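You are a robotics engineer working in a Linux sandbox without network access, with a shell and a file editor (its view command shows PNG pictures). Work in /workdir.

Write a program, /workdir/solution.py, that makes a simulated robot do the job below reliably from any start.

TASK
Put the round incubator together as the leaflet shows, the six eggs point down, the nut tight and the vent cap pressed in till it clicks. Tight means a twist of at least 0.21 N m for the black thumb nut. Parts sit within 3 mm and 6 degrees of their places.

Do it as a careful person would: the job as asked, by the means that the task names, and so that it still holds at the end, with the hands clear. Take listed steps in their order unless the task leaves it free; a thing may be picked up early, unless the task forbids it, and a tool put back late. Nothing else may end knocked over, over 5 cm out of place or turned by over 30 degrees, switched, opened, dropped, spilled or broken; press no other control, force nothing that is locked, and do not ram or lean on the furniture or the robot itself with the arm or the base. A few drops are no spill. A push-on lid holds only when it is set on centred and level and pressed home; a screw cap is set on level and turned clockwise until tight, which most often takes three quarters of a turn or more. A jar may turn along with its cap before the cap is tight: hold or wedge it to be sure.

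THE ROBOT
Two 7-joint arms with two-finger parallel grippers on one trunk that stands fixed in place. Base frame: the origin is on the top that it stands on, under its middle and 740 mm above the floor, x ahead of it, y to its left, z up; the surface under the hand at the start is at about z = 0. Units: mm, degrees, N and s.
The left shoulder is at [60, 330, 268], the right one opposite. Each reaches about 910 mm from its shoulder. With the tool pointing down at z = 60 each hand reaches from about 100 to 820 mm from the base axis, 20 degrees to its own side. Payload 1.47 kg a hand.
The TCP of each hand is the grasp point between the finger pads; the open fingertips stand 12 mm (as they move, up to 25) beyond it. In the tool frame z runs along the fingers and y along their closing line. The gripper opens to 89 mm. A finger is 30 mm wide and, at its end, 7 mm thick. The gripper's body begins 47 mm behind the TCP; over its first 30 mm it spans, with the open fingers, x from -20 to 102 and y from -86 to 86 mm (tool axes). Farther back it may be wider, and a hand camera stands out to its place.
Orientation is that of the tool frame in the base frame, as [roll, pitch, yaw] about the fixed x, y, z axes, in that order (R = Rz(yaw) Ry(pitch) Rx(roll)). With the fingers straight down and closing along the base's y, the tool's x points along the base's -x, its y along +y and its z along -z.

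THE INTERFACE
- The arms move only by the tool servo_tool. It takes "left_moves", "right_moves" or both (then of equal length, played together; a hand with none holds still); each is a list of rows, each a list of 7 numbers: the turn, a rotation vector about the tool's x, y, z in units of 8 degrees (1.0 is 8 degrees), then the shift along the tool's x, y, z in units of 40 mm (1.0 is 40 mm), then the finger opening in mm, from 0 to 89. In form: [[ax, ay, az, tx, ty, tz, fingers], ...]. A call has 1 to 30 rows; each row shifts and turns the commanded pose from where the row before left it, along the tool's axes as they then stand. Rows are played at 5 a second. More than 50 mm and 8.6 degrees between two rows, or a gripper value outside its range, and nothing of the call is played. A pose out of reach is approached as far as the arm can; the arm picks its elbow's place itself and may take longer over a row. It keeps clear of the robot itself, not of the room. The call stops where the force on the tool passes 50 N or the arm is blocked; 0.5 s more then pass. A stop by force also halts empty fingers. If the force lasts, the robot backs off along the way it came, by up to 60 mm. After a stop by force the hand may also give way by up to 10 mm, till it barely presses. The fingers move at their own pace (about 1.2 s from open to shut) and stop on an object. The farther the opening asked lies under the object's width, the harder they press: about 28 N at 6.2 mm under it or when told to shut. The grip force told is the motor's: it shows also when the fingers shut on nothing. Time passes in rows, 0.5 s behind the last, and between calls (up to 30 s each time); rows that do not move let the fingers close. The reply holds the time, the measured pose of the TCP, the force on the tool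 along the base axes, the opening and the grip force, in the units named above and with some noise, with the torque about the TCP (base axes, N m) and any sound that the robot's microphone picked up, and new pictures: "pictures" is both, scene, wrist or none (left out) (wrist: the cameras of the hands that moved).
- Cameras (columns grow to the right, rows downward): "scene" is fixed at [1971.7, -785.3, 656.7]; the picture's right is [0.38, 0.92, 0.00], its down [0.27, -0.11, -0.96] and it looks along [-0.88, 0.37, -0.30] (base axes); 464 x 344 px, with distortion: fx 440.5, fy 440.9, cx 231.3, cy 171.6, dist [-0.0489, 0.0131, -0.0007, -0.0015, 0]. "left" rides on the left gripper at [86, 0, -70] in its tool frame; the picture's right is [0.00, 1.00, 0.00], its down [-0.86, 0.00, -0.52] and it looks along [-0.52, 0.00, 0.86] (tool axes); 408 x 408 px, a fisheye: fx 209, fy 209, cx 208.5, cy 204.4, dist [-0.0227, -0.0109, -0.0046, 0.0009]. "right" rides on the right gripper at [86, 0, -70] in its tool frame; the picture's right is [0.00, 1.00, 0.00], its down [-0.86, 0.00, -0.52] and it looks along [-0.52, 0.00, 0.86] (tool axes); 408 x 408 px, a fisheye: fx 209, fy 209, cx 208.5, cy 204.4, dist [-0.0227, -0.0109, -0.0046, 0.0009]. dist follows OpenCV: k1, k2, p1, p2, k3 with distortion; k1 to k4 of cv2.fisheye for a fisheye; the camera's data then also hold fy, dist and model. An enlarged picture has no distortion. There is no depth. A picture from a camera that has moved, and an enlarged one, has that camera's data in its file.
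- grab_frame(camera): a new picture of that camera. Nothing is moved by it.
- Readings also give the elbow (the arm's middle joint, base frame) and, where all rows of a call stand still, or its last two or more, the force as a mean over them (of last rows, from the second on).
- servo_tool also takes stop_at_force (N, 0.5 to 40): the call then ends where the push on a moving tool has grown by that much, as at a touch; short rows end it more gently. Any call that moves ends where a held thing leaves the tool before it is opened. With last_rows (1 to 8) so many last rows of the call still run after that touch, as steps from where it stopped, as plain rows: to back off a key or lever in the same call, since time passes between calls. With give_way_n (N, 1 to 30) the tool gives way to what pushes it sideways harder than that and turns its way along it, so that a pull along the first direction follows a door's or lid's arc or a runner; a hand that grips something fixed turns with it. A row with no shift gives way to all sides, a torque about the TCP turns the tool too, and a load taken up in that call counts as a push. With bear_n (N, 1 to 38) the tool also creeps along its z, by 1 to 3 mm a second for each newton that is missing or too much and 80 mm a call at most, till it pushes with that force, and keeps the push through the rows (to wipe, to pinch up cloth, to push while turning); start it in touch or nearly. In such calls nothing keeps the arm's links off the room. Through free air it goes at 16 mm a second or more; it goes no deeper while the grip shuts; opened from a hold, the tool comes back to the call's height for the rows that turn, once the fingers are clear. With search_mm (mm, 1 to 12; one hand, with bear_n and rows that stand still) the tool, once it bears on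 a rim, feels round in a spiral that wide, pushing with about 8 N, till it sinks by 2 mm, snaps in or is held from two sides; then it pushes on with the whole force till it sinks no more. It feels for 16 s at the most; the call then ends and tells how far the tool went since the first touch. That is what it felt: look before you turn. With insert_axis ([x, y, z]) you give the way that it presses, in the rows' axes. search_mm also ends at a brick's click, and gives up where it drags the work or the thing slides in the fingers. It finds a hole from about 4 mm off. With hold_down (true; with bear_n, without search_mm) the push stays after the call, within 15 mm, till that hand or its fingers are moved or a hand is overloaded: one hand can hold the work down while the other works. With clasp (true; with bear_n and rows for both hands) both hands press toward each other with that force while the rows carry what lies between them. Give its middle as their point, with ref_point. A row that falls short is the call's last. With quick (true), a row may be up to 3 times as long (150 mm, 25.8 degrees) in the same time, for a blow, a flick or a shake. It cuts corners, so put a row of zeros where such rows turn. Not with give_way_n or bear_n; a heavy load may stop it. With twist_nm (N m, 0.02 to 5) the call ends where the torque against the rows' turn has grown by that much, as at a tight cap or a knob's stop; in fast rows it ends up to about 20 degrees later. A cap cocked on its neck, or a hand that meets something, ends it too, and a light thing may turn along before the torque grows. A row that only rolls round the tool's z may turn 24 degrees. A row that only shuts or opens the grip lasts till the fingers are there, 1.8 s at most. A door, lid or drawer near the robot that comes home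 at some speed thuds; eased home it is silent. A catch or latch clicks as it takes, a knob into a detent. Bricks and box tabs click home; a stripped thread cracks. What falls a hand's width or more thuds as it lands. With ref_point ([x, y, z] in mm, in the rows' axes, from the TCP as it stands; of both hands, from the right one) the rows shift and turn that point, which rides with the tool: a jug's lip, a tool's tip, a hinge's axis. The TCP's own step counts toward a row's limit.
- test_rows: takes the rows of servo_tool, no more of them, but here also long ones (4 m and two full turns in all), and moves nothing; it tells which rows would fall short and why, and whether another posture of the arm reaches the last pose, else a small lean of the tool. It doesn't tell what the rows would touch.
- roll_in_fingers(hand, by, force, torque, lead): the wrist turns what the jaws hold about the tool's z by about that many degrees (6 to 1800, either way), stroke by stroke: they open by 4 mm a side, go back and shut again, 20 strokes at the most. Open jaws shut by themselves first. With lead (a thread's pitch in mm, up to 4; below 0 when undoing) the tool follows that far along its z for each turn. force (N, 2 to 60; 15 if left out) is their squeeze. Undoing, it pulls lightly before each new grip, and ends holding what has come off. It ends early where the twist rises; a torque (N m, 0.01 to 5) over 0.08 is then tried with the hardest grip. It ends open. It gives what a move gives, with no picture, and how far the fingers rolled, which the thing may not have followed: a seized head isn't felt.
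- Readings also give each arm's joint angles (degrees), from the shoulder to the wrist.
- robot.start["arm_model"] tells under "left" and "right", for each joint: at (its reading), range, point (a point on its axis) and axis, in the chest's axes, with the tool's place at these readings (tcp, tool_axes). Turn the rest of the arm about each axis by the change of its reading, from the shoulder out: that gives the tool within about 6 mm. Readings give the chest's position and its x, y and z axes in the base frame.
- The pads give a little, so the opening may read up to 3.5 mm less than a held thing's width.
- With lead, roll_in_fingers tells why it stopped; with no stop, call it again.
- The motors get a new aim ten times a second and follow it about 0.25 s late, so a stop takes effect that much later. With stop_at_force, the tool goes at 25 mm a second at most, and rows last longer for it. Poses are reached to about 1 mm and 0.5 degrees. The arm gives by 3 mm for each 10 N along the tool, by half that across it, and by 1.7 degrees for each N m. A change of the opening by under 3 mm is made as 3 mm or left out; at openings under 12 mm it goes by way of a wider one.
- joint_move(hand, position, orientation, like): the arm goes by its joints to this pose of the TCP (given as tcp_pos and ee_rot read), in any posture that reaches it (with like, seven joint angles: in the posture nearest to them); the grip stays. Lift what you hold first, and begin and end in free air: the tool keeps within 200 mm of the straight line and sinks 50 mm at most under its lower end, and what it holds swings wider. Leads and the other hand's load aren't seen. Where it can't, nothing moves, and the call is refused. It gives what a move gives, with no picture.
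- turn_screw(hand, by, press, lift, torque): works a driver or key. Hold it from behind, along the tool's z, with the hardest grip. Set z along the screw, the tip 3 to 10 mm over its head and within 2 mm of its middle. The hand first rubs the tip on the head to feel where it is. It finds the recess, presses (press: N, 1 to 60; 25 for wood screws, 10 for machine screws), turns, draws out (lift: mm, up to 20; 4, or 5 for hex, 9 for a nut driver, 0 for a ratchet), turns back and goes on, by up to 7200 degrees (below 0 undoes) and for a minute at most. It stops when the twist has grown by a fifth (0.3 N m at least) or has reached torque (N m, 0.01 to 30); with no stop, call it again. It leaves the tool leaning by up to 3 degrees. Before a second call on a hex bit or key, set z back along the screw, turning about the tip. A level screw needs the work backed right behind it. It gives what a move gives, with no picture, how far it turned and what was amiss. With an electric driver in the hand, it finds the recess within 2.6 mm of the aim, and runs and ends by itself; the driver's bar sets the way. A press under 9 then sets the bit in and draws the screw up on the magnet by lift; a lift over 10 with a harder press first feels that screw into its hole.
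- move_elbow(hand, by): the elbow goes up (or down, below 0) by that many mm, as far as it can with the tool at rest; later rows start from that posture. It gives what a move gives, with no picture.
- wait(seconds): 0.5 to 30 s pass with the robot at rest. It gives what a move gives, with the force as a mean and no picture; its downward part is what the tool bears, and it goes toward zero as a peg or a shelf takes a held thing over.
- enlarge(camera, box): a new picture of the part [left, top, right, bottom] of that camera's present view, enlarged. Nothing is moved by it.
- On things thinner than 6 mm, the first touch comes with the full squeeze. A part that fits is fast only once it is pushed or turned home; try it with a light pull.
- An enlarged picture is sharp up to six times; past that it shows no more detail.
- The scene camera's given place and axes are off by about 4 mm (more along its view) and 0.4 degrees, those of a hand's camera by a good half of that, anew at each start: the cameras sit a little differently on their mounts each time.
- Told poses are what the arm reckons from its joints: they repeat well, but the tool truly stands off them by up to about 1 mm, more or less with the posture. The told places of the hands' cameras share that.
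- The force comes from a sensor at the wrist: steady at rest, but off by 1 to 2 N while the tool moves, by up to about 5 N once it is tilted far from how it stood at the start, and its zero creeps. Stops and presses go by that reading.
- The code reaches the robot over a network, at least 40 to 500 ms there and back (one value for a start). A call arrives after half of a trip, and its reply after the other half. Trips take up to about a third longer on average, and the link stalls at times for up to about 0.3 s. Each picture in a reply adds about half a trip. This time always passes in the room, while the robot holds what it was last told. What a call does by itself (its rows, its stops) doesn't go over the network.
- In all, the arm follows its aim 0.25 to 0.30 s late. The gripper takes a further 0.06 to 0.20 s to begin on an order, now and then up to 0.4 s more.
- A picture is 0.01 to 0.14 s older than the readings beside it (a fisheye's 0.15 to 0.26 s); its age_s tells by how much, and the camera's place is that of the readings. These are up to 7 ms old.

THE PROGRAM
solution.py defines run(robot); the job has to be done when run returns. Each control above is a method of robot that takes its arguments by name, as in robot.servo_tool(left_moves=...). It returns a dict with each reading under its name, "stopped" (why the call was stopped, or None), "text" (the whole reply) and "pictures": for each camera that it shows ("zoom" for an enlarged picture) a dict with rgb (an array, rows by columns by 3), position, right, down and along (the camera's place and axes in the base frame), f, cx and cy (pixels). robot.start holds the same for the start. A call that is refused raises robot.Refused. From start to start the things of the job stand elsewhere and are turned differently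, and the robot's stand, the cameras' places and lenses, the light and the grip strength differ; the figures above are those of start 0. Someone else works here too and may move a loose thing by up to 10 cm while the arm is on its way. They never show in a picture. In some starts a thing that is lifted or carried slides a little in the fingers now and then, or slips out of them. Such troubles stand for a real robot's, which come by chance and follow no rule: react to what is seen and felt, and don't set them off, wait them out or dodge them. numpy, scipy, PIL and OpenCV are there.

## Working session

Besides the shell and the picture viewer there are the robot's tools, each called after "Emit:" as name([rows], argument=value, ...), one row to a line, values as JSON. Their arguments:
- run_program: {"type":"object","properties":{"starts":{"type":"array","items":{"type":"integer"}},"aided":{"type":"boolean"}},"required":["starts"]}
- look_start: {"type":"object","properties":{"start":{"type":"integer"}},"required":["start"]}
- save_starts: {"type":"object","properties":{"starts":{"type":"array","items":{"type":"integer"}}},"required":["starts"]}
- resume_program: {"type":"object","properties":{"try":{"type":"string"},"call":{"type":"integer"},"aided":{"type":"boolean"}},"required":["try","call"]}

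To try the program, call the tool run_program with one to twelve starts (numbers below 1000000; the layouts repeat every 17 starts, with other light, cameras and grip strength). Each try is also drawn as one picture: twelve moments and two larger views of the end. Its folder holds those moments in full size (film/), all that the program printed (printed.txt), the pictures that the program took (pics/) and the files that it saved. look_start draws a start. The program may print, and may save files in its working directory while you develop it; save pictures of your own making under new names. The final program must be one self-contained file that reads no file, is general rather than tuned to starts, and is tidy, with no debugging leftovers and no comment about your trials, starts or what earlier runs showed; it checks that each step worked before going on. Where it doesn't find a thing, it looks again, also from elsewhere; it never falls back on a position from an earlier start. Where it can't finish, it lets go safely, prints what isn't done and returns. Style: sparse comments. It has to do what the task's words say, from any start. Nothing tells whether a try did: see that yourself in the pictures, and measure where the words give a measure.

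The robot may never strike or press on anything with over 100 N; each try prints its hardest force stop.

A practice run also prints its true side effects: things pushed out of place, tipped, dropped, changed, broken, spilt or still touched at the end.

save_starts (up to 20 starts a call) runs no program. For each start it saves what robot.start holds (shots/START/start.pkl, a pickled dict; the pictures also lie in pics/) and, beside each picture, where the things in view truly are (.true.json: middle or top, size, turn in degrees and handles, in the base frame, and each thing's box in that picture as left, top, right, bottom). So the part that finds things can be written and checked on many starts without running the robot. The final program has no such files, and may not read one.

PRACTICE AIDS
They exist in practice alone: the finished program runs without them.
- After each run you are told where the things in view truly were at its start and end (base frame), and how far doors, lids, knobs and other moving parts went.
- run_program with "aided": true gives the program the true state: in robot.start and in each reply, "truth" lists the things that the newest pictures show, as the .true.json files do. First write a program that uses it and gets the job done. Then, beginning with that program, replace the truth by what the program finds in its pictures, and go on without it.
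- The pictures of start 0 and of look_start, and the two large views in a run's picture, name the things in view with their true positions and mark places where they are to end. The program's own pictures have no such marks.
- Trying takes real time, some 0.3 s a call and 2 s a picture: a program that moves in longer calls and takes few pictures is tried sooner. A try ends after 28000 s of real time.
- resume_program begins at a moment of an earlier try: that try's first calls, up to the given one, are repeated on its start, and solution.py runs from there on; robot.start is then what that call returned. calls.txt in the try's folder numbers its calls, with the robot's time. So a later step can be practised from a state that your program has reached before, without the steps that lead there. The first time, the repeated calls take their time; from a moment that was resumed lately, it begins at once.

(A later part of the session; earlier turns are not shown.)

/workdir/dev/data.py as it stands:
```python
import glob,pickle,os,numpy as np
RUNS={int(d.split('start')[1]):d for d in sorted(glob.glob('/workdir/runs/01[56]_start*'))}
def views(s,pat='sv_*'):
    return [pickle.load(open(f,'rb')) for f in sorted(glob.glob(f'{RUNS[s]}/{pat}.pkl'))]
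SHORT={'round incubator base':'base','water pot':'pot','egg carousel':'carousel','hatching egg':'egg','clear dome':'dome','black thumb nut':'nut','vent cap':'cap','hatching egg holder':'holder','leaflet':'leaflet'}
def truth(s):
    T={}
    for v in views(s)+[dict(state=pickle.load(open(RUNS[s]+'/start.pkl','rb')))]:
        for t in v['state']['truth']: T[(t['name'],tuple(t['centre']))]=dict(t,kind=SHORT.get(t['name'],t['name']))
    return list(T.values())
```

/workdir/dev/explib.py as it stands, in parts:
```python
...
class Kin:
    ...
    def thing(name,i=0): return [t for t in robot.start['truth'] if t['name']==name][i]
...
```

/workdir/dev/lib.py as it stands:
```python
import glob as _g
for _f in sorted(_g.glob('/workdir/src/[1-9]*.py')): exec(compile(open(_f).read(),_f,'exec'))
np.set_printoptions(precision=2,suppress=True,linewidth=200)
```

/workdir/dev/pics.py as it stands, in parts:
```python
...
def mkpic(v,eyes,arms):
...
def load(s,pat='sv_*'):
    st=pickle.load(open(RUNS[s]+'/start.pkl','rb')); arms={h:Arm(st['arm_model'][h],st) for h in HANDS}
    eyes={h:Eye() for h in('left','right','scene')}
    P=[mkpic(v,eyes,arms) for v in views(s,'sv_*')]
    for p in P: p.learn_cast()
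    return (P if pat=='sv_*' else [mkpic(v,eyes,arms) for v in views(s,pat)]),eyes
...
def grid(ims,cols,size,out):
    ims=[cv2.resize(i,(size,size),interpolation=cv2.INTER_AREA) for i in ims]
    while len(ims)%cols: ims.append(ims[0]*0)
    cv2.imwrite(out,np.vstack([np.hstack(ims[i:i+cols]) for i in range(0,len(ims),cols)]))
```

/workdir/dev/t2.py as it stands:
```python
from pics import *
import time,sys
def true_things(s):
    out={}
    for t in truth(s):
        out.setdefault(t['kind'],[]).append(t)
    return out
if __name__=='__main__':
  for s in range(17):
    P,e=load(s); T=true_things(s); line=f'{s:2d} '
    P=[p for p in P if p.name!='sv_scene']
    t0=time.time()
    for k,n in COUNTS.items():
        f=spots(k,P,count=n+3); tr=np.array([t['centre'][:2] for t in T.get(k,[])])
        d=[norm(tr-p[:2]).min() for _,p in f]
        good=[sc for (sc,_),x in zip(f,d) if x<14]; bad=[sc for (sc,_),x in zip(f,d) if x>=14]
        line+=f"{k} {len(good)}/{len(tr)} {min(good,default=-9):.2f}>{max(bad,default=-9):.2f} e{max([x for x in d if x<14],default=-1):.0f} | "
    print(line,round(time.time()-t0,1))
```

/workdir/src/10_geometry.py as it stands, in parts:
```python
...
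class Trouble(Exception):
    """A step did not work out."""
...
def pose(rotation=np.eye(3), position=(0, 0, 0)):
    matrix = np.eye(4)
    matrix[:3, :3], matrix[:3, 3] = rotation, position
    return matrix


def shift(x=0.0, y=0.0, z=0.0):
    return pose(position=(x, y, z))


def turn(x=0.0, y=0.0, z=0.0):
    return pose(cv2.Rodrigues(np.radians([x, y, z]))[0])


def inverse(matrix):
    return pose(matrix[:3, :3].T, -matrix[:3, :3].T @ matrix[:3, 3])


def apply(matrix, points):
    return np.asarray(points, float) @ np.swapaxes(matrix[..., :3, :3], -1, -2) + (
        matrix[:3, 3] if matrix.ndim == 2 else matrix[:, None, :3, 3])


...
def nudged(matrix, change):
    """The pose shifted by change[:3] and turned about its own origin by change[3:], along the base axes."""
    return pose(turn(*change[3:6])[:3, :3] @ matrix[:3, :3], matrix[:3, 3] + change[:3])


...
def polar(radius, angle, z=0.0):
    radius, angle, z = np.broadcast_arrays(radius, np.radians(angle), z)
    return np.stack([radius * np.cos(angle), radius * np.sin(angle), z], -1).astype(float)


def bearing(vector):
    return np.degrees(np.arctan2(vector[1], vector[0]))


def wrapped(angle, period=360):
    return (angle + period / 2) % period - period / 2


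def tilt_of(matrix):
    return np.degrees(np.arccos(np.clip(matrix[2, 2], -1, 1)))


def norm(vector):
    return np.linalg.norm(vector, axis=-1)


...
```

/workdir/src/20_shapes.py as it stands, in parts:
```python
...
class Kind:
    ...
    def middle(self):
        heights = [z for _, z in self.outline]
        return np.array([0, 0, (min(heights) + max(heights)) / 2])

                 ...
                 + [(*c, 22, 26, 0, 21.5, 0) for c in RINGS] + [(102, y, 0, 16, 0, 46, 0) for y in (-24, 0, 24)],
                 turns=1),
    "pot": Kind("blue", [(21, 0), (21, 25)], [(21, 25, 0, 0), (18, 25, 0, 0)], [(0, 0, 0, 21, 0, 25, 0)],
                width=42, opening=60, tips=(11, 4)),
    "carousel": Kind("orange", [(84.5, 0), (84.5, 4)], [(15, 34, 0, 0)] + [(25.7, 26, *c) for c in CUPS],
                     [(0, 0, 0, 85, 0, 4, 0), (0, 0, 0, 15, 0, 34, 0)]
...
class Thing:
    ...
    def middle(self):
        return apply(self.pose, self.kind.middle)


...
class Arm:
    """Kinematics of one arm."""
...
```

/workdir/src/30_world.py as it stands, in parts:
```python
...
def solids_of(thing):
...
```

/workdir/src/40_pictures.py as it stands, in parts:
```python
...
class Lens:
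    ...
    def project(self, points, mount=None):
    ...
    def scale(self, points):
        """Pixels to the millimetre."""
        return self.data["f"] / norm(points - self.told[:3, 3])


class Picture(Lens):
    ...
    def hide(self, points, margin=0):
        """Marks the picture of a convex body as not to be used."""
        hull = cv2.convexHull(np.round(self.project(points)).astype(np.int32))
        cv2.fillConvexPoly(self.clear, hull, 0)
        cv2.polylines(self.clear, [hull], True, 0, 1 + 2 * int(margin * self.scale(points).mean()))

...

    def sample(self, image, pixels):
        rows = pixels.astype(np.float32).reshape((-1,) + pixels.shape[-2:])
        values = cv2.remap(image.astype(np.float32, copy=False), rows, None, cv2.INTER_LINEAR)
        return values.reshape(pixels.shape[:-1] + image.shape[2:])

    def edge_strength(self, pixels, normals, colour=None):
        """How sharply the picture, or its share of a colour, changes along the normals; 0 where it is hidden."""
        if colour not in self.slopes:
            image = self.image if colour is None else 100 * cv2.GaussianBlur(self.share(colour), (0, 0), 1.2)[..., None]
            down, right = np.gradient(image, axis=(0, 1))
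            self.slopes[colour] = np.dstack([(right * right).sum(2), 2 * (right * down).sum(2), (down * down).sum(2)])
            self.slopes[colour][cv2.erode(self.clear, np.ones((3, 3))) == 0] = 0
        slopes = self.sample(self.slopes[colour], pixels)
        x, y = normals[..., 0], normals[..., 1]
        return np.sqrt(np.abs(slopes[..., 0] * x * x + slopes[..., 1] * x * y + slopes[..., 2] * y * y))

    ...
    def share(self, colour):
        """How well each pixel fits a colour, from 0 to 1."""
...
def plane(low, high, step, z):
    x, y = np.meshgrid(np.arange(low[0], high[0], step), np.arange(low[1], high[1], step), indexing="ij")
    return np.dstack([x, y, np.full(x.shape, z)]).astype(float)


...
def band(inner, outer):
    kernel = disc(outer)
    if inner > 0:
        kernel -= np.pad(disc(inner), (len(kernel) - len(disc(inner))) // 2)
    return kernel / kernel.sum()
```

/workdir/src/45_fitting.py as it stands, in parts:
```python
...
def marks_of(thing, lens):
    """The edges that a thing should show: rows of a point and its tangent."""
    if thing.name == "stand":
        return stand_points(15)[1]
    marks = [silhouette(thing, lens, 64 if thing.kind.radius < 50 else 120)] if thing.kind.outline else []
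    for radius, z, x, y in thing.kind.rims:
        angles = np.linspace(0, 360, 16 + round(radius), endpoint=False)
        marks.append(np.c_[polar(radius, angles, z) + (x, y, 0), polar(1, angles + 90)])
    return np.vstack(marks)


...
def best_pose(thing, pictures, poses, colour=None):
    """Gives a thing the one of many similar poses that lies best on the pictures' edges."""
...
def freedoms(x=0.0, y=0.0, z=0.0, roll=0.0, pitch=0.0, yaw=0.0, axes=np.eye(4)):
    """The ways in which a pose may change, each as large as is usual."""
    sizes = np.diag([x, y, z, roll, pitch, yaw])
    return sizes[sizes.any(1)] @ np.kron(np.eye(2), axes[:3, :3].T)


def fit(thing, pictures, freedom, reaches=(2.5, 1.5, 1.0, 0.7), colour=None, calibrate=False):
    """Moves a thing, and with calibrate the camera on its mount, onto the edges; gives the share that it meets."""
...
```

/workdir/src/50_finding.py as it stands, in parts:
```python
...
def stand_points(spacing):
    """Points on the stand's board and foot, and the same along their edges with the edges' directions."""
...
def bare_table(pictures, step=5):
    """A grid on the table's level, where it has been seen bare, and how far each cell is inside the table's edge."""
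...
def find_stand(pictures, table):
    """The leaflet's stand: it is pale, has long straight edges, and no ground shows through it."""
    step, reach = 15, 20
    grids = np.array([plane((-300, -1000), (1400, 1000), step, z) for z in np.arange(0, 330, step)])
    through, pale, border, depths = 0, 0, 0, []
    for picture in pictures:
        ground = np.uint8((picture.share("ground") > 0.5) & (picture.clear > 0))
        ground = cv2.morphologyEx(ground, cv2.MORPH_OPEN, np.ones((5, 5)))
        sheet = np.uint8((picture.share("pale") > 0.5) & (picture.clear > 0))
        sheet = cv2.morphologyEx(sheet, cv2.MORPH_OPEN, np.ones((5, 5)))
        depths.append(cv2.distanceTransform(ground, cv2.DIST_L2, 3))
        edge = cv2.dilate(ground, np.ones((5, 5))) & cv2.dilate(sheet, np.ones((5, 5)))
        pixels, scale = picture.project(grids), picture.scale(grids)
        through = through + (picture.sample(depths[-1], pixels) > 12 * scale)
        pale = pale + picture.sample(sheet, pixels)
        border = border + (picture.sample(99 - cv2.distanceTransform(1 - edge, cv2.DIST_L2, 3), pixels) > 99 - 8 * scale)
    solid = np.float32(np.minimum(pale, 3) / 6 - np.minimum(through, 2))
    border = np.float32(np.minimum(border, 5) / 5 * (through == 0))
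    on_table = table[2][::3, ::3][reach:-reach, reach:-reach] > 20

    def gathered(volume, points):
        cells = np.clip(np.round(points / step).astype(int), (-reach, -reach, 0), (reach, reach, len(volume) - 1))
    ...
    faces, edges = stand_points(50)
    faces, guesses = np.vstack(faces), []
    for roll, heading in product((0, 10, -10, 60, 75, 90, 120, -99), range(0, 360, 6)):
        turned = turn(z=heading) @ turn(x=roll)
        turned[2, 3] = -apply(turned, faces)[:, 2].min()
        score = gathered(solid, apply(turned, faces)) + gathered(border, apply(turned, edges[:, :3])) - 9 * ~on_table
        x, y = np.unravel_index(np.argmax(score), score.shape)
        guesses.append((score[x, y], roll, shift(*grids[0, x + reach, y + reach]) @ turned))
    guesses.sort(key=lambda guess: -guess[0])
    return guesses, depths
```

View /tmp/a.png

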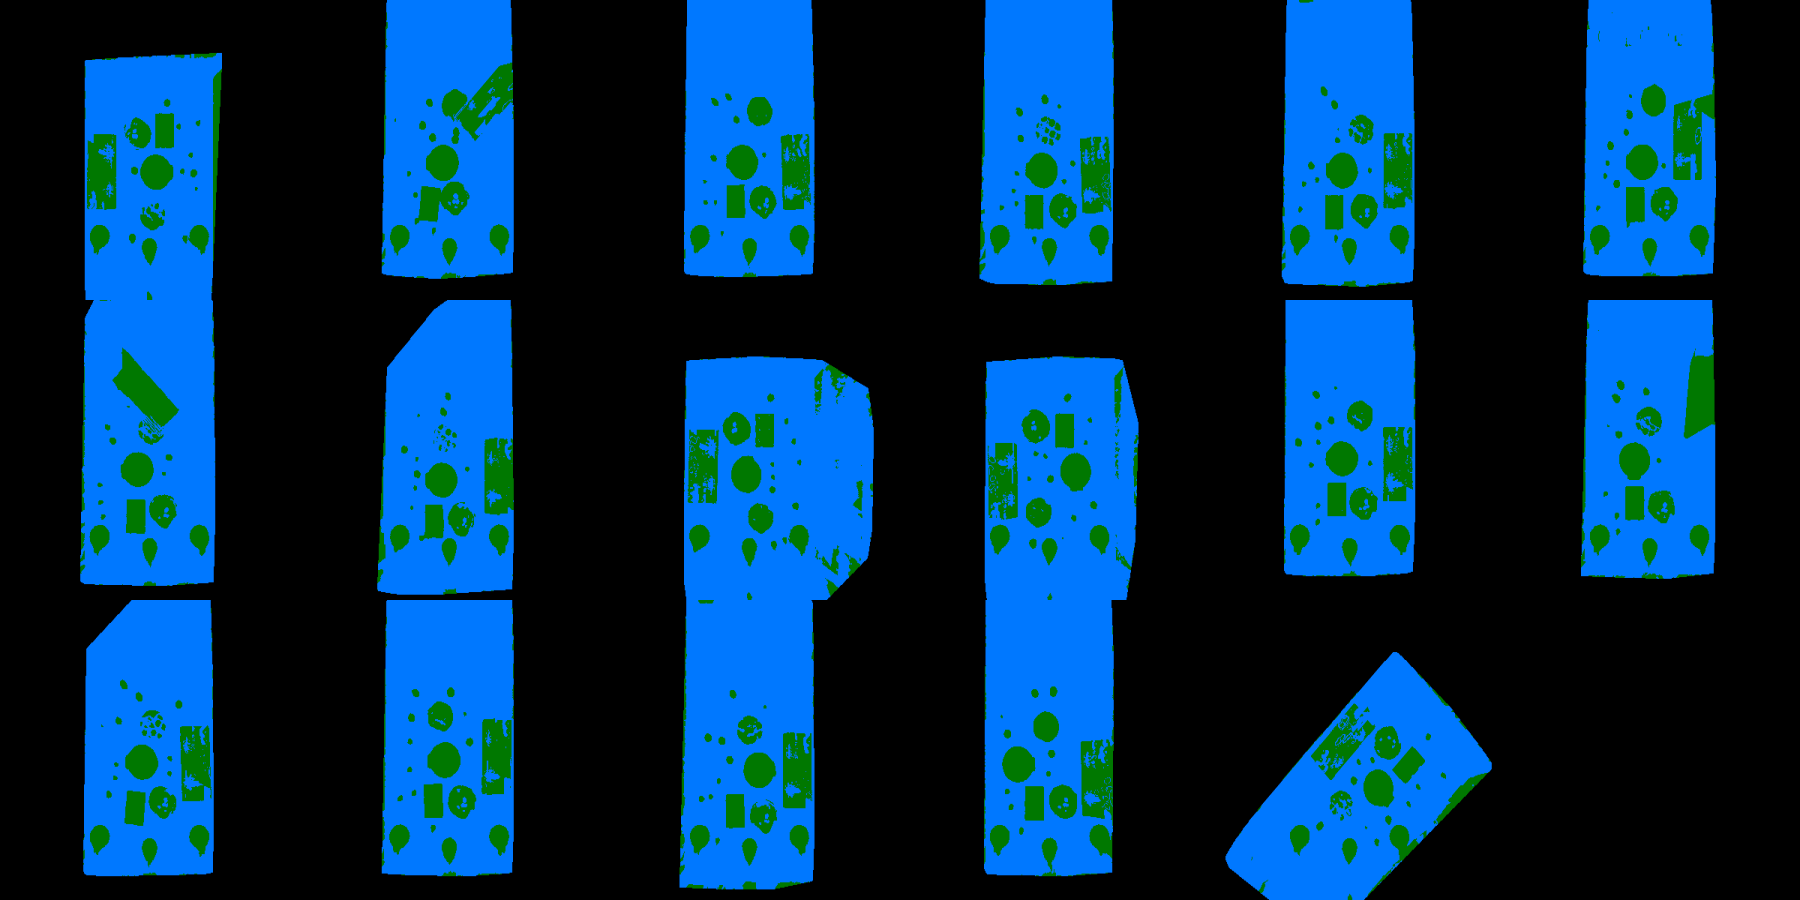

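```bash
cd /workdir; python - <<'EOF'
p='/workdir/src/50_finding.py'; s=open(p).read()
s=s.replace('''    guesses.sort(key=lambda guess: -guess[0])
    return guesses, depths
''','''    guesses.sort(key=lambda guess: -guess[0])
    results = []
    for score, roll, guess in guesses[:6]:
        stand = Thing("stand", guess)
        fit(stand, pictures, freedoms(15, 15, 3, 3, 2, 4), (20, 14, 10, 7), "ground")
        results.append((fit(stand, pictures, freedoms(5, 5, 2, 2, 2, 2), (6, 5), "ground"), score, roll, stand))
    return results
''')
s=s.replace("through, pale, border, depths = 0, 0, 0, []","through = pale = border = 0")
s=s.replace("        depths.append(cv2.distanceTransform(ground, cv2.DIST_L2, 3))\n","")
s=s.replace("picture.sample(depths[-1], pixels)","picture.sample(cv2.distanceTransform(ground, cv2.DIST_L2, 3), pixels)")
open(p,'w').write(s)
EOF
cd dev; cat > t3.py <<'EOF'
from pics import *
import time
ims=[]
for s in range(17):
    P,e=load(s); t=[t for t in truth(s) if t['kind']=='leaflet'][0]
    P=[p for p in P if p.name!='sv_scene' and p.name[-1] not in '01']
    t0=time.time(); tb=bare_table(P); g=find_stand(P,tb)
    b=max(g,key=lambda x:x[0]+.3*x[1]-.0002*abs(x[2]))
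    G=b[3].pose; c=apply(G,(0,0,132.5))
    print(s,[(round(float(x[0]),2),x[2]) for x in g],c-t['centre'],round(wrapped(bearing(G[:3,0])-t['yaw']),1),round(tilt_of(G),1),t['tilt'],round(time.time()-t0,1))
    E=apply(G,stand_points(15)[1][:,:3])
    if s in(0,1,6,11,16,4):
      best=sorted(P,key=lambda p:-p.sample(p.clear,p.project(E)[None]).sum()*p.scale(E).mean())[:4]
      for p in best:
        im=cv2.resize(p.data['rgb'][...,::-1],None,fx=2,fy=2)
        for u in p.project(E): cv2.circle(im,tuple((u*2+.5).astype(int)),3,(255,0,255),-1)
        ims.append(im)
grid(ims,6,320,'/tmp/a.png')
EOF
python t3.py
```

```text
0 [(0.54, 0), (0.49, 120), (0.54, 0), (0.37, 90), (0.49, 120), (0.18, 10)] [1.46 1.69 1.2 ] -0.4 0.6 0 2.3
1 [(0.5, 0), (0.41, 10), (0.41, 10), (0.45, 75), (0.47, 60), (0.45, 75)] [-0.46  3.67 -5.43] 1.0 5.2 5 2.2
2 [(0.4, 0), (0.35, 120), (0.4, 0), (0.35, 120), (0.15, 10), (0.14, 10)] [-5.77 -1.52  4.75] -0.3 1.4 0 2.2
3 [(0.4, 0), (0.4, 0), (0.4, 120), (0.4, 120), (0.14, 10), (0.39, 0)] [ 2.57  0.98 -0.74] 0.0 1.2 0 2.1
4 [(0.36, 120), (0.39, 0), (0.36, 120), (0.36, 120), (0.35, 0), (0.35, 10)] [ 1.91  1.35 -4.53] -0.1 1.1 0 2.0
5 [(0.43, -10), (0.43, 0), (0.4, 120), (0.43, -10), (0.27, 0), (0.43, 0)] [-1.45 -0.06  1.31] 0.2 0.7 0 2.2
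6 [(0.45, 10), (0.4, 60), (0.46, 75), (0.49, 60), (0.46, 75), (0.48, 75)] [2.12 1.04 5.53] 0.4 9.0 9 2.3
7 [(0.37, 120), (0.41, 0), (0.37, 120), (0.37, 120), (0.25, 90), (0.41, 0)] [-5.07  2.68  2.09] -0.2 1.4 0 2.4
8 [(0.46, 0), (0.46, 0), (0.45, 120), (0.45, 120), (0.43, 10), (0.46, 0)] [4.17 1.33 1.23] -0.5 0.4 0 2.3
9 [(0.55, 0), (0.48, 120), (0.55, 0), (0.54, 0), (0.18, 10), (0.48, 120)] [ 1.01  0.53 -1.38] -0.2 0.4 0 2.2
10 [(0.5, 0), (0.45, 120), (0.49, 10), (0.5, 0), (0.16, 120), (0.49, 10)] [ 3.8  -4.99 -1.73] 0.1 0.6 0 2.1
11 [(0.5, 75), (0.38, 90), (0.35, 90), (0.5, 75), (0.3, 0), (0.5, 75)] [-0.84  2.64  4.06] 1.5 72.7 73 1.9
12 [(0.54, 0), (0.47, 120), (0.54, 0), (0.47, 120), (0.54, 0), (0.47, 10)] [ 0.62  2.31 -0.12] -0.1 0.5 0 2.1
13 [(0.52, 0), (0.47, 120), (0.47, 120), (0.52, 0), (0.18, 10), (0.3, 0)] [ 0.27 -0.85 -3.19] 0.2 0.5 0 2.3
14 [(0.45, 120), (0.52, 0), (0.45, 120), (0.52, 0), (0.45, 120), (0.45, 10)] [ 0.94  0.12 -1.44] 0.1 1.1 0 2.5
15 [(0.49, 0), (0.45, 120), (0.49, 10), (0.49, 0), (0.49, 10), (0.45, 120)] [-1.   -1.54 -0.54] -0.4 0.8 0 2.1
16 [(0.4, 0), (0.24, -10), (0.4, 0), (0.17, 0), (0.15, 0), (0.24, -10)] [-0.45 -1.56 -6.3 ] -0.2 1.5 0 2.2
```

View /tmp/a.png

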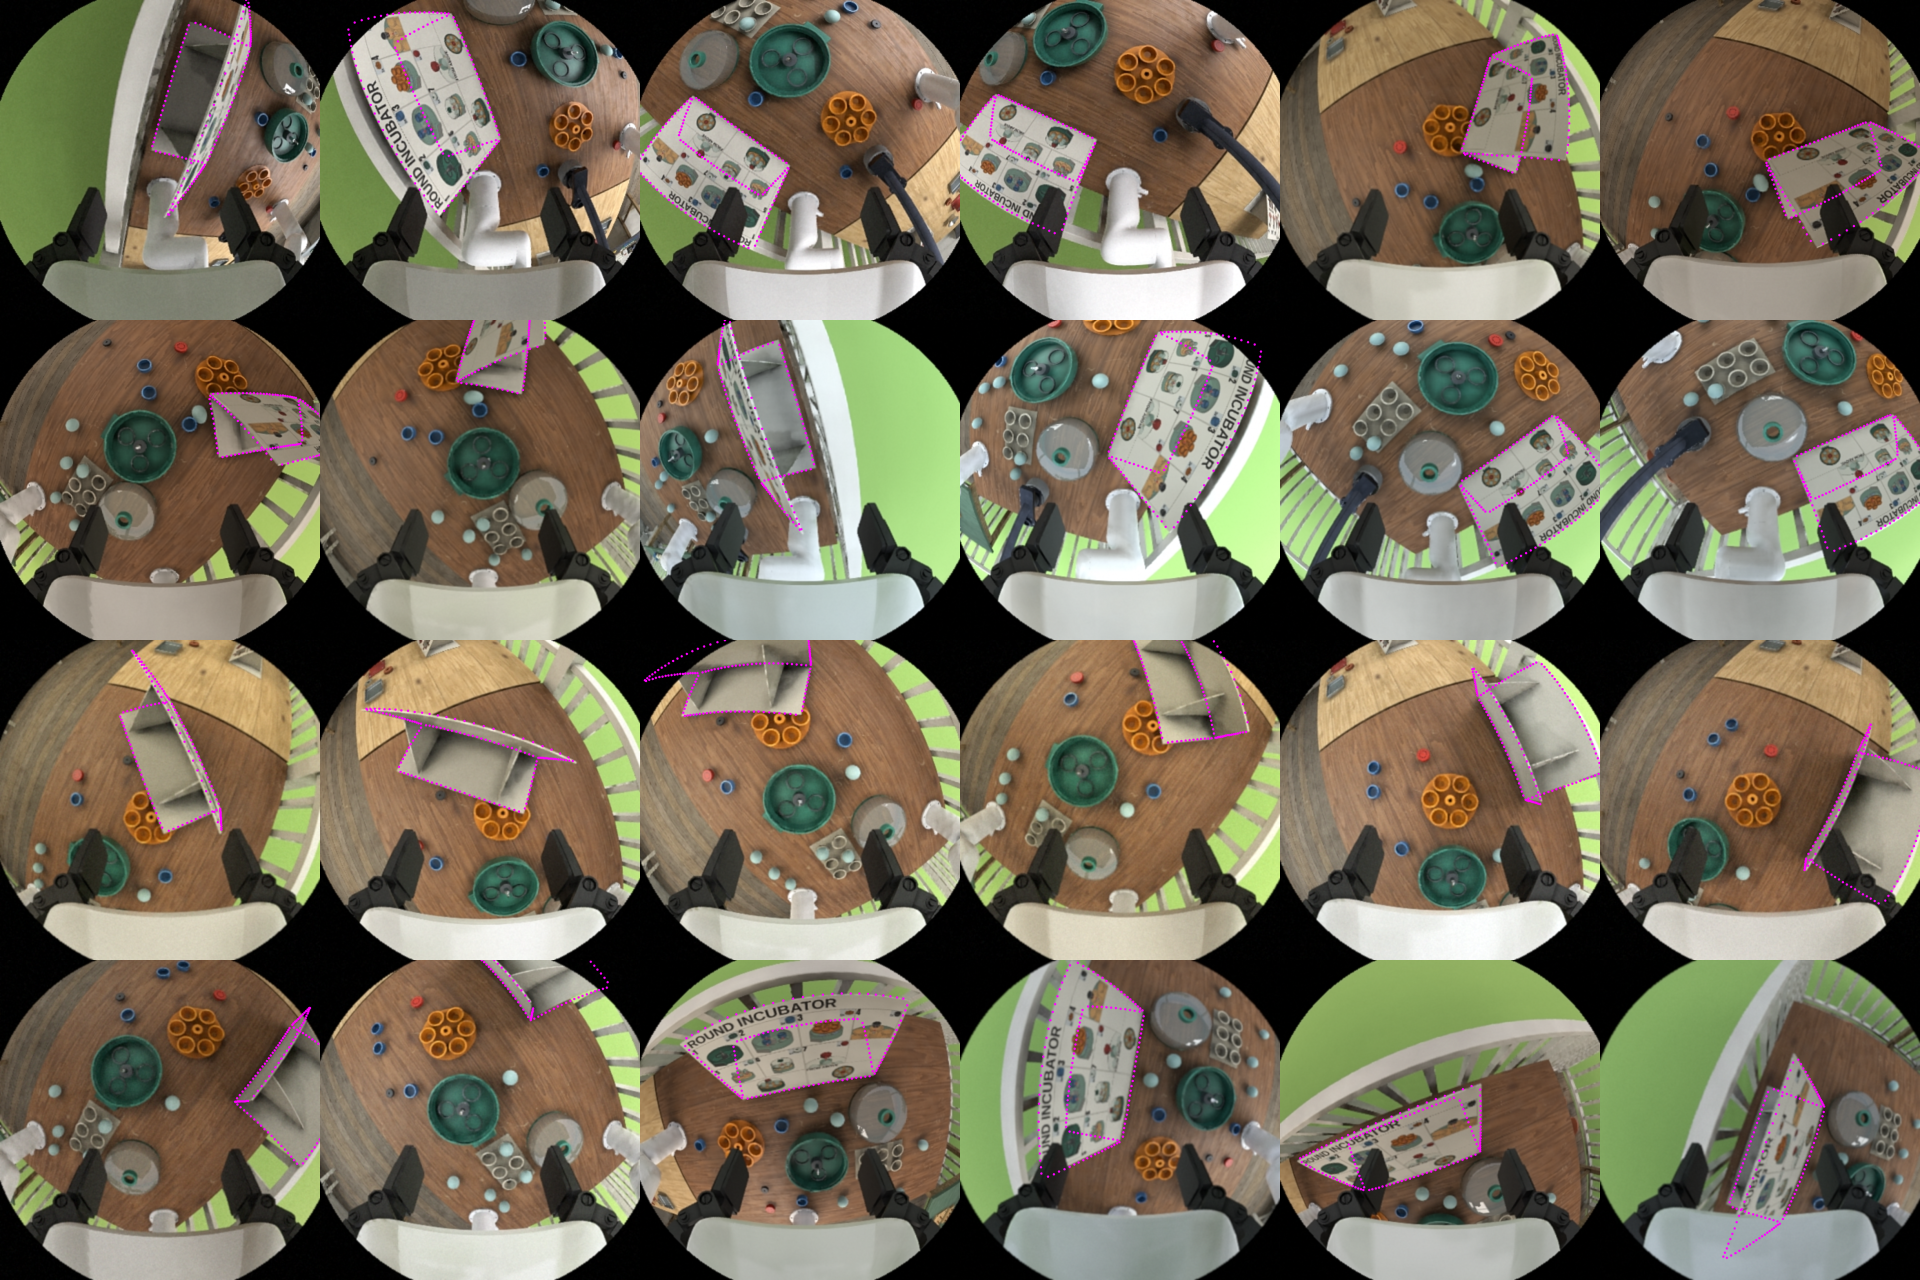

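```bash
cd /workdir; cat > src/50_finding.py <<'EOF'


# ---------------------------------------------------------------- finding things

class Table:
    """Where the table top reaches, and where it has been seen bare."""
    STEP = 5

    def __init__(self, pictures):
        self.grid = plane((-300, -1000), (1400, 1000), self.STEP, 0)
        views = sum(p.sample(p.share("wood") * p.clear, p.project(self.grid)) > 0.7 for p in pictures)
        bare = cv2.morphologyEx(np.uint8(views >= 2), cv2.MORPH_OPEN, np.ones((5, 5)))
        _, patches, sizes, _ = cv2.connectedComponentsWithStats(bare)
        if len(sizes) < 2:
            raise Trouble("the table is not in sight")
        top = np.zeros_like(bare)
        cv2.fillConvexPoly(top, cv2.convexHull(cv2.findNonZero(np.uint8(patches == 1 + np.argmax(sizes[1:, 4])))), 1)
        self.bare = views >= 1
        self.inside = self.STEP * cv2.distanceTransform(top, cv2.DIST_L2, 5)

    def depth(self, points):
        """How far inside the edge the points lie."""
        cells = np.round((points[..., :2] - self.grid[0, 0, :2]) / self.STEP).astype(int)
        cells = np.clip(cells, 0, np.array(self.inside.shape) - 1)
        return self.inside[cells[..., 0], cells[..., 1]]


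def stand_points(spacing):
    """Points on the stand's board and foot, and rows of a point and its tangent along their edges."""
    across = np.linspace(-STAND_HALF_WIDTH, STAND_HALF_WIDTH, round(420 / spacing) + 1)
    faces, edges = [], []
    for end in STAND[1:]:
        side = np.linspace(STAND[0], end, round(norm(end - STAND[0]) / spacing) + 1)
        along = np.r_[0, end - STAND[0]] / norm(end - STAND[0])
        faces += [(x, *yz) for x in across for yz in side]
        edges += [(x, *yz, *along) for x in across[[0, -1]] for yz in side[1:-1]]
        edges += [(x, *yz, 1, 0, 0) for x in across[1:-1] for yz in side[[0, -1]]]
    return np.array(faces), np.array(edges)


def find_stand(pictures, table):
    """The leaflet's stand: it is pale, has long straight edges, and no ground shows through it."""
    step, rim, brush = 3 * table.STEP, 20, np.ones((5, 5))
    cells = np.array([table.grid[::3, ::3] + (0, 0, z) for z in range(0, 330, step)])
    through = pale = border = 0
    for picture in pictures:
        ground, sheet = (cv2.morphologyEx(np.uint8(picture.share(colour) * picture.clear > 0.5), cv2.MORPH_OPEN, brush)
                         for colour in ("ground", "pale"))
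        off_edge = cv2.distanceTransform(1 - (cv2.dilate(ground, brush) & cv2.dilate(sheet, brush)), cv2.DIST_L2, 3)
        pixels, scale = picture.project(cells), picture.scale(cells)
        through = through + (picture.sample(cv2.distanceTransform(ground, cv2.DIST_L2, 3), pixels) > 12 * scale)
        pale = pale + picture.sample(sheet, pixels)
        border = border + (picture.sample(99 - off_edge, pixels) > 99 - 8 * scale)
    solid = np.float32(np.minimum(pale, 3) / 6 - np.minimum(through, 2))
    border = np.float32(np.minimum(border, 5) / 5 * (through == 0))
    places = cells[0, rim:-rim, rim:-rim]
    beyond = table.depth(places) < 20

    def gathered(volume, points):
        steps = np.clip(np.round(points / step).astype(int), (-rim, -rim, 0), (rim, rim, len(volume) - 1))
        return sum(volume[z, rim + x:, rim + y:][:len(places), :places.shape[1]] for x, y, z in steps) / len(steps)

    faces, edges = stand_points(50)
    guesses = []
    for roll, heading in product((0, 10, -10, 60, 75, 90, 120, -99), range(0, 360, 6)):
        turned = turn(z=heading) @ turn(x=roll)
        turned[2, 3] = -apply(turned, faces)[:, 2].min()
        score = gathered(solid, apply(turned, faces)) + gathered(border, apply(turned, edges[:, :3])) - 9 * beyond
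        place = places[np.unravel_index(np.argmax(score), score.shape)]
        guesses.append((score.max() - abs(roll) / 1000, Thing("stand", shift(*place) @ turned)))

    def refined(guess):
        score, stand = guess
        fit(stand, pictures, freedoms(15, 15, 3, 3, 2, 4), (20, 14, 10, 7), "ground")
        met = fit(stand, pictures, freedoms(5, 5, 2, 2, 2, 2), (6, 5), "ground")
        return met + 0.3 * score - tilt_of(stand.pose) / 2000

    score, stand = max(sorted(guesses, key=lambda guess: -guess[0])[:6], key=refined)
    return stand if score > 0.45 else None


def find_holder(pictures, table, others):
    """The egg holder: a pale plate with six wells."""
    pale = sum(p.sample(p.share("pale") * p.clear, p.project(table.grid + (0, 0, 10))) for p in pictures)
    covered = np.float32(np.minimum(pale, 3) / 3 * (table.inside > 0) - table.bare)
    for other in others:
        covered[norm(table.grid - other.pose[:3, 3]) < other.kind.radius] = 0
    best = (0.3, None)
    for heading in range(0, 180, 5):
        local = apply(turn(z=-heading), plane((-120, -120), (121, 121), table.STEP, 0))
        plate = np.float32((np.abs(local[..., :2]) < (98, 64)).all(-1))
        score = cv2.filter2D(covered, -1, plate / plate.sum())
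        if score.max() > best[0]:
            place = table.grid[np.unravel_index(np.argmax(score), score.shape)]
            best = score.max(), Thing("holder", shift(*place) @ turn(z=heading))
    if best[1]:
        best_pose(best[1], pictures, around(best[1].pose, 12, 3, (-6, -3, 0, 3, 6)))
        fit(best[1], pictures, freedoms(4, 4, yaw=3), (3, 2))
    return best[1]


def around(start, reach, step, turns=(0,), axes=np.eye(4)):
    """Poses shifted about in the plane of the first two axes, and turned about the third."""
    span = np.arange(-reach, reach + 0.01, step)
    shifts = np.array(list(product(span, span))) @ axes[:3, :2].T
    poses = np.repeat([nudged(start, np.r_[0, 0, 0, angle * axes[:3, 2]]) for angle in turns], len(shifts), 0)
    poses[:, :3, 3] += np.tile(shifts, (len(turns), 1))
    return poses


def spots(name, pictures, table, others, centre=(490, 0, 0), reach=760, count=4):
    """The likeliest places where a kind of thing stands beside the others, as (score, position), best first."""
    kind = KINDS[name]
    step = 2.0 if reach < 200 and kind.radius < 50 else 4.0
    height = {"carousel": 14, "dome": 90}.get(name, kind.middle[2])
    grid = plane(np.subtract(centre, reach), np.add(centre, reach), step, centre[2] + height)
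    core = band(17 * (name == "dome") / step, (1 if kind.radius > 23 else 0.8) * kind.radius / step)
    halo = band((kind.radius + 6) / step, (kind.radius + 16) / step)
    hits, bare = [], []
    for picture in pictures:
        pixels = picture.project(grid)
        clear = picture.sample(picture.clear, pixels)
        colour, wood = (picture.sample(picture.share(colour), pixels) * clear for colour in (kind.colour, "wood"))
        beside = clear - wood if name == "nut" else colour
        hits.append(cv2.filter2D(colour, -1, core) / np.maximum(cv2.filter2D(clear, -1, core), 0.7)
                    - cv2.filter2D(beside, -1, halo) / np.maximum(cv2.filter2D(clear, -1, halo), 0.3) / 2)
        bare.append(cv2.filter2D(wood, -1, core))
    best = min(3, (len(pictures) + 1) // 2)
    score = np.sort(hits, 0)[-best:].mean(0) - np.sort(bare, 0)[-best:].mean(0) - 9 * (table.depth(grid) == 0)
    for other in others:
        if other.name != "holder" or name != "egg":
            for x, y, _, radius, *_ in solids_of(other):
                score[np.hypot(grid[..., 0] - x, grid[..., 1] - y) < radius + kind.radius - 12] = -9
    found = []
    for _ in range(count):
        cell = np.unravel_index(np.argmax(score), score.shape)
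        found.append((float(score[cell]), np.r_[grid[cell][:2], centre[2]]))
        score[norm(grid - grid[cell]) < 1.6 * kind.radius] = -9
    return found
EOF
python - <<'EOF'
p='/workdir/src/40_pictures.py'; s=open(p).read()
s=s.replace('''    def sample(self, image, pixels):''','''    def hide_solids(self, solids):
        for x, y, _, radius, bottom, top, _ in solids:
            self.hide(np.vstack([polar(radius, np.arange(0, 360, 30), z) + (x, y, 0) for z in (bottom, top)]))

    def hide_stand(self, stand):
        across = np.linspace(-STAND_HALF_WIDTH, STAND_HALF_WIDTH, 7)
        for end, (left, right) in product(STAND[1:], zip(across, across[1:])):
            self.hide(apply(stand.pose, [(x, *yz) for x in (left, right) for yz in np.linspace(STAND[0], end, 5)]), 3)

    def sample(self, image, pixels):''')
s=s.replace('''            self.slopes[colour][cv2.erode(self.clear, np.ones((3, 3))) == 0] = 0
        slopes = self.sample(self.slopes[colour], pixels)
''','''        slopes = self.sample(self.slopes[colour] * self.clear[..., None], pixels)
''')
open(p,'w').write(s)
EOF
cd dev; cat > t4.py <<'EOF'
from pics import *
import time
from t2 import true_things
for s in range(17):
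    P,e=load(s); T=true_things(s); line=f'{s:2d} '
    P=[p for p in P if p.name!='sv_scene' and p.name[-1] not in '01']
    t0=time.time(); tb=Table(P); st=find_stand(P,tb)
    for p in P: p.hide_stand(st)
    things=[]
    for k,n in COUNTS.items():
        f=spots(k,P,tb,things,count=n+3); tr=np.array([t['centre'][:2] for t in T.get(k,[])])
        d=[norm(tr-p[:2]).min() for _,p in f]
        good=[sc for (sc,_),x in zip(f,d) if x<14]; bad=[sc for (sc,_),x in zip(f,d) if x>=14]
        line+=f"{k} {len(good)}/{len(tr)} {min(good,default=-9):.2f}>{max(bad,default=-9):.2f} | "
        things+=[Thing(k,shift(*p)) for _,p in f[:n]]
        if k=='dome':
            h=find_holder(P,tb,things); t=T['holder'][0]; things.append(h)
            line+=f"holder {norm(h.pose[:2,3]-t['centre'][:2]):.0f} {wrapped(bearing(h.pose[:,0])-t['yaw'],180):.1f} | "
    print(line,round(time.time()-t0,1))
EOF
python t4.py
```

```text
 0 base 1/1 0.80>-0.00 | carousel 1/1 0.74>-0.00 | dome 1/1 0.92>0.21 | holder 3 0.2 | pot 3/3 0.99>0.00 | cap 1/1 0.97>0.04 | nut 1/1 0.84>0.62 | egg 6/6 0.97>0.35 |  6.9
 1 base 1/1 0.83>0.01 | carousel 1/1 0.96>0.00 | dome 1/1 0.89>0.19 | holder 1 0.6 | pot 3/3 1.00>0.05 | cap 1/1 0.98>0.27 | nut 1/1 0.81>0.35 | egg 6/6 0.99>0.08 |  6.7
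 2 base 1/1 0.84>0.01 | carousel 1/1 0.90>-0.00 | dome 1/1 0.89>0.22 | holder 4 0.1 | pot 3/3 0.92>0.00 | cap 1/1 0.95>0.14 | nut 1/1 0.58>0.33 | egg 6/6 0.96>0.47 |  6.7
 3 base 1/1 0.83>0.04 | carousel 1/1 0.77>-0.00 | dome 1/1 0.91>0.25 | holder 2 0.6 | pot 3/3 0.96>0.00 | cap 1/1 0.99>0.06 | nut 1/1 0.84>0.52 | egg 6/6 0.97>0.24 |  6.7
 4 base 1/1 0.84>0.03 | carousel 1/1 0.83>-0.00 | dome 1/1 0.90>0.22 | holder 1 -0.2 | pot 3/3 0.97>0.00 | cap 1/1 0.98>0.01 | nut 1/1 0.67>0.48 | egg 6/6 0.97>0.11 |  6.5
 5 base 1/1 0.84>0.02 | carousel 1/1 0.93>-0.00 | dome 1/1 0.93>0.20 | holder 3 -0.7 | pot 3/3 0.99>0.00 | cap 1/1 0.99>0.14 | nut 1/1 0.73>0.56 | egg 6/6 0.99>0.16 |  7.2
 6 base 1/1 0.83>0.02 | carousel 1/1 0.80>-0.00 | dome 1/1 0.91>0.22 | holder 2 0.9 | pot 2/3 0.98>0.00 | cap 1/1 0.96>0.00 | nut 1/1 0.67>0.56 | egg 6/6 0.97>0.39 |  6.7
 7 base 1/1 0.85>-0.00 | carousel 1/1 0.61>-0.00 | dome 1/1 0.91>0.30 | holder 4 0.0 | pot 3/3 0.96>0.00 | cap 1/1 0.96>0.00 | nut 1/1 0.69>0.63 | egg 6/6 0.92>0.45 |  6.7
 8 base 1/1 0.82>0.01 | carousel 1/1 0.89>-0.00 | dome 1/1 0.89>0.20 | holder 4 -0.2 | pot 3/3 0.97>0.00 | cap 1/1 0.95>0.00 | nut 1/1 0.54>0.25 | egg 6/6 0.95>0.02 |  6.4
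 9 base 1/1 0.76>0.02 | carousel 1/1 0.91>-0.00 | dome 1/1 0.88>0.21 | holder 1 0.1 | pot 3/3 0.96>0.00 | cap 1/1 0.99>0.01 | nut 1/1 0.63>0.33 | egg 6/6 0.96>0.09 |  7.0
10 base 1/1 0.81>0.01 | carousel 1/1 0.91>-0.00 | dome 1/1 0.87>0.20 | holder 2 0.1 | pot 3/3 0.98>0.00 | cap 1/1 0.97>0.22 | nut 1/1 0.65>0.34 | egg 6/6 0.98>0.15 |  6.8
11 base 1/1 0.84>0.00 | carousel 1/1 0.88>0.00 | dome 1/1 0.87>0.19 | holder 1 -0.3 | pot 3/3 0.97>0.00 | cap 1/1 0.97>0.20 | nut 1/1 0.79>0.32 | egg 6/6 0.98>0.22 |  6.8
12 base 1/1 0.84>-0.00 | carousel 1/1 0.76>-0.00 | dome 1/1 0.93>0.25 | holder 2 0.5 | pot 3/3 0.96>0.00 | cap 1/1 0.97>0.13 | nut 1/1 0.68>0.61 | egg 6/6 0.94>0.52 |  6.5
13 base 1/1 0.86>0.01 | carousel 1/1 0.91>-0.00 | dome 1/1 0.86>0.21 | holder 3 0.4 | pot 3/3 0.98>0.00 | cap 1/1 0.96>0.14 | nut 1/1 0.84>0.31 | egg 6/6 0.97>0.10 |  7.0
14 base 1/1 0.82>-0.00 | carousel 1/1 0.82>-0.00 | dome 1/1 0.87>0.22 | holder 2 -0.1 | pot 3/3 0.99>0.00 | cap 1/1 0.98>0.00 | nut 1/1 0.74>0.30 | egg 6/6 0.94>0.30 |  6.9
15 base 1/1 0.75>0.03 | carousel 1/1 0.95>0.00 | dome 1/1 0.92>0.22 | holder 1 -0.1 | pot 3/3 0.98>0.00 | cap 1/1 0.98>0.18 | nut 1/1 0.79>0.38 | egg 6/6 0.98>0.08 |  6.5
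16 base 1/1 0.83>0.03 | carousel 1/1 0.65>-0.00 | dome 1/1 0.87>0.19 | holder 1 0.1 | pot 3/3 0.98>0.00 | cap 1/1 0.95>0.00 | nut 1/1 0.58>0.51 | egg 6/6 0.91>0.01 |  6.5
```

```bash
cd /workdir; python - <<'EOF'
p='/workdir/src/45_fitting.py'; s=open(p).read()
s=s.replace('''    for radius, z, x, y in thing.kind.rims:
        angles = np.linspace(0, 360, 16 + round(radius), endpoint=False)
        marks.append(np.c_[polar(radius, angles, z) + (x, y, 0), polar(1, angles + 90)])
''','''    for radius, z, x, y in thing.kind.rims:
        if apply(inverse(thing.pose), lens.told[:3, 3])[2] > z:
            angles = np.linspace(0, 360, 16 + round(radius), endpoint=False)
            marks.append(np.c_[polar(radius, angles, z) + (x, y, 0), polar(1, angles + 90)])
''')
open(p,'w').write(s)
p='/workdir/src/20_shapes.py'; s=open(p).read()
s=s.replace("turns=1)","turns=3)")
open(p,'w').write(s)
EOF
cat >> src/50_finding.py <<'EOF'


def best_views(thing, pictures, count=5):
    def worth(picture):
        pixels = picture.project(thing.middle + thing.kind.radius * SPHERE)
        return picture.sample(picture.clear, pixels).mean() ** 2 * picture.scale(thing.middle)
    return sorted(pictures, key=worth)[-count:]


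def match(thing, pictures, reach=9, turned=False):
    """Fits a thing that is about where it is thought to be; gives the share of its edges that are met."""
    pictures, kind = best_views(thing, pictures), thing.kind
    step = np.clip(2 / pictures[-1].scale(thing.middle), 0.8, 3)
    if turned and kind.turns:
        best_pose(thing, pictures, around(thing.pose, reach, 3, np.arange(0, 360 / kind.turns, 3)))
        reach = 3
    best_pose(thing, pictures, around(thing.pose, reach, step))
    met = fit(thing, pictures, freedoms(3, 3, yaw=3 * bool(kind.turns)))
    if turned and thing.name == "base":
        def panel(base):
            points = apply(base, [(110, y, 40) for y in (-20, 0, 20)])
            return sum(p.sample(p.share("teal"), p.project(points)).sum() for p in pictures)
        thing.pose = max((thing.pose @ turn(z=angle) for angle in (0, 120, 240)), key=panel)
    return met
EOF
cd dev; cat >> pics.py <<'EOF'
def overlay(p,things,k=2):
    im=cv2.resize(p.data['rgb'][...,::-1],None,fx=k,fy=k,interpolation=cv2.INTER_CUBIC)
    for t in things:
        for u in p.project(apply(t.pose,marks_of(t,p)[:,:3])):
            u=(u+.5)*k-.5
            if abs(u).max()<3000: cv2.circle(im,(int(u[0]*16),int(u[1]*16)),24,(255,0,255),-1,cv2.LINE_AA,4)
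    return im
EOF
cat > t5.py <<'EOF'
from pics import *
import time
from t2 import true_things
ims=[]
for s in range(17):
    P,e=load(s); T=true_things(s); line=f'{s:2d} '
    st=pickle.load(open(RUNS[s]+'/start.pkl','rb')); arms={h:Arm(st['arm_model'][h],st) for h in HANDS}
    P=[p for p in P if p.name!='sv_scene' and p.name[-1] not in '01']
    t0=time.time(); tb=Table(P)
    b=Thing('base',shift(*spots('base',P,tb,[],count=1)[0][1])); m=match(b,P,turned=True)
    t=T['base'][0]; c=np.array(t['centre'][:2])-polar(8,t['yaw']-90)[:2]
    line+=f"survey {m:.2f} {b.pose[:2,3]-c} {wrapped(bearing(b.pose[:,0])-t['yaw']+90):.1f} "
    for h in HANDS:
        C=[mkpic(v,e,arms) for v in views(s,f'cal_{h}*')]
        if len(C)<3: continue
        m=fit(b,C,freedoms(4,4,0,0,0,3),(6,4,2.5,1.5,1,.7,.7),calibrate=True)
        line+=f"| {m:.2f} {b.pose[:2,3]-c} {wrapped(bearing(b.pose[:,0])-t['yaw']+90):.1f} {e[h].mount} "
        if s in(0,7): ims+=[overlay(p,[b]) for p in C[:2]]
    print(line,round(time.time()-t0,1))
grid(ims,4,480,'/tmp/a.png')
EOF
python t5.py
```

```text
 0 survey 0.51 [0.77 3.33] -0.5 | 0.49 [-0.6   2.78] -1.6 [ 0.09 -0.17 -0.64 -0.15 -0.23 -0.01] | 0.49 [0.36 1.87] -2.0 [-0.69  1.13 -2.62 -0.02  0.02 -0.01]  1.8
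 1 survey 0.53 [-0.84  1.92] 0.2 | 0.88 [0.78 0.79] 0.2 [ 1.58  0.22 -0.95 -0.1   0.28  0.  ] | 0.88 [-0.44 -1.03] 0.2 [-1.85 -0.12 -0.06 -0.14  0.18  0.  ]  1.7
 2 survey 0.43 [ 1.23 -4.35] -0.3 | 0.43 [ 0.94 -4.28] 1.6 [-0.17 -0.59 -5.14  0.1  -0.25  0.02] | 0.51 [-0.89 -3.75] -0.2 [-1.02  0.01  0.79  0.01  0.03 -0.01]  1.7
 3 survey 0.41 [ 3.   -0.04] 0.3 | 0.80 [ 1.54 -0.42] 0.0 [-1.07 -0.06  0.36 -0.08 -0.02  0.  ] | 0.44 [ 1.93 -1.77] 0.1 [-0.18  0.83 -1.96 -0.2  -0.08 -0.01]  1.7
 4 survey 0.43 [ 1.72 -2.11] -0.6 | 0.43 [ 1.47 -2.56] 1.1 [ 1.12  0.   -2.69  0.19 -0.47  0.03] | 0.46 [ 0.63 -3.63] 2.6 [-0.96  1.28 -5.59 -0.2  -0.23 -0.01]  1.8
 5 survey 0.50 [-1.01 -1.31] 0.3 | 0.87 [-1.1   0.73] -0.2 [-1.63 -2.72  0.92  0.13  0.    0.01] | 0.85 [0.71 0.63] -0.0 [ 0.18  2.01  2.84 -0.04  0.11 -0.04]  1.7
 6 survey 0.52 [ 1.74 -1.55] -0.7 | 0.64 [-1.23  0.06] -1.7 [-1.46  1.09 -3.79 -0.07 -0.2  -0.  ] | 0.42 [-1.34  0.07] -0.2 [-0.31 -0.08 -2.11 -0.09  0.06  0.  ]  1.7
 7 survey 0.38 [-6.4  0.5] -0.6 | 0.30 [-5.28 -0.51] -1.0 [-0.11  0.1  -6.33  0.16 -0.1  -0.01] | 0.48 [-3.27 -0.27] -0.1 [ 0.92  1.21 -0.43 -0.29 -0.16 -0.  ]  1.7
 8 survey 0.46 [ 2.65 -1.01] 0.2 | 0.43 [ 2.2  -1.29] -0.4 [-0.86  0.34 -3.28  0.04  0.19 -0.02] | 0.44 [1.01 0.44] 0.0 [ 0.42 -0.42 -6.62  0.09  0.08 -0.01]  1.7
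 9 survey 0.46 [ 1.57 -1.35] 1.1 | 0.85 [ 0.37 -0.17] 0.2 [-0.24 -0.63 -0.47 -0.02  0.12 -0.04] | 0.39 [ 0.93 -0.61] 0.3 [ 0.4  -0.2  -0.89 -0.01 -0.09 -0.  ]  1.6
10 survey 0.50 [ 3.2  -2.98] 0.4 | 0.43 [ 1.84 -2.51] -0.1 [-0.16  0.35 -1.03  0.09 -0.25 -0.01] | 0.45 [ 1.22 -1.6 ] -2.1 [ 0.05 -1.28 -3.14  0.06 -0.1   0.  ]  1.7
11 survey 0.45 [ 2.99 -2.37] 2.9 | 0.41 [ 2.44 -2.11] 2.2 [-0.18  1.25 -2.84  0.06 -0.27 -0.02] | 0.45 [ 1.68 -1.58] 3.0 [-0.01 -0.65 -2.3  -0.02  0.14  0.03]  1.6
12 survey 0.43 [0.62 1.16] 0.3 | 0.74 [-0.37 -0.62] -0.3 [ 0.18  1.38 -1.47 -0.04  0.06 -0.05] | 0.78 [-2.09  0.68] 0.1 [-0.44 -0.64 -2.04 -0.11  0.06 -0.05]  1.7
13 survey 0.51 [1.88 1.95] 0.6 | 0.88 [-0.98  1.55] 0.2 [-1.89  1.69  0.73 -0.06  0.06 -0.08] | 0.86 [ 0.54 -0.06] 0.3 [-0.32 -0.39 -1.42 -0.04  0.11  0.  ]  1.6
14 survey 0.46 [-1.08  1.57] -0.7 | 0.88 [-0.51 -0.95] 0.2 [ 0.66  0.68 -1.94  0.06  0.02  0.01] | 0.87 [-1.42  0.26] 0.2 [-1.06 -0.03  0.89 -0.02  0.1  -0.02]  1.6
15 survey 0.52 [0.03 0.72] -0.3 | 0.87 [-0.13 -0.45] -0.2 [-1.01  0.24 -0.94 -0.08  0.22 -0.01]  1.6
16 survey 0.46 [-2.88 -3.5 ] 1.0 | 0.84 [ 1.38 -0.29] -0.2 [ 0.55  0.54 -5.9  -0.01  0.14 -0.03] | 0.53 [0.17 0.99] 0.1 [ 1.02 -0.6  -1.15  0.13 -0.04  0.02]  1.8
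```

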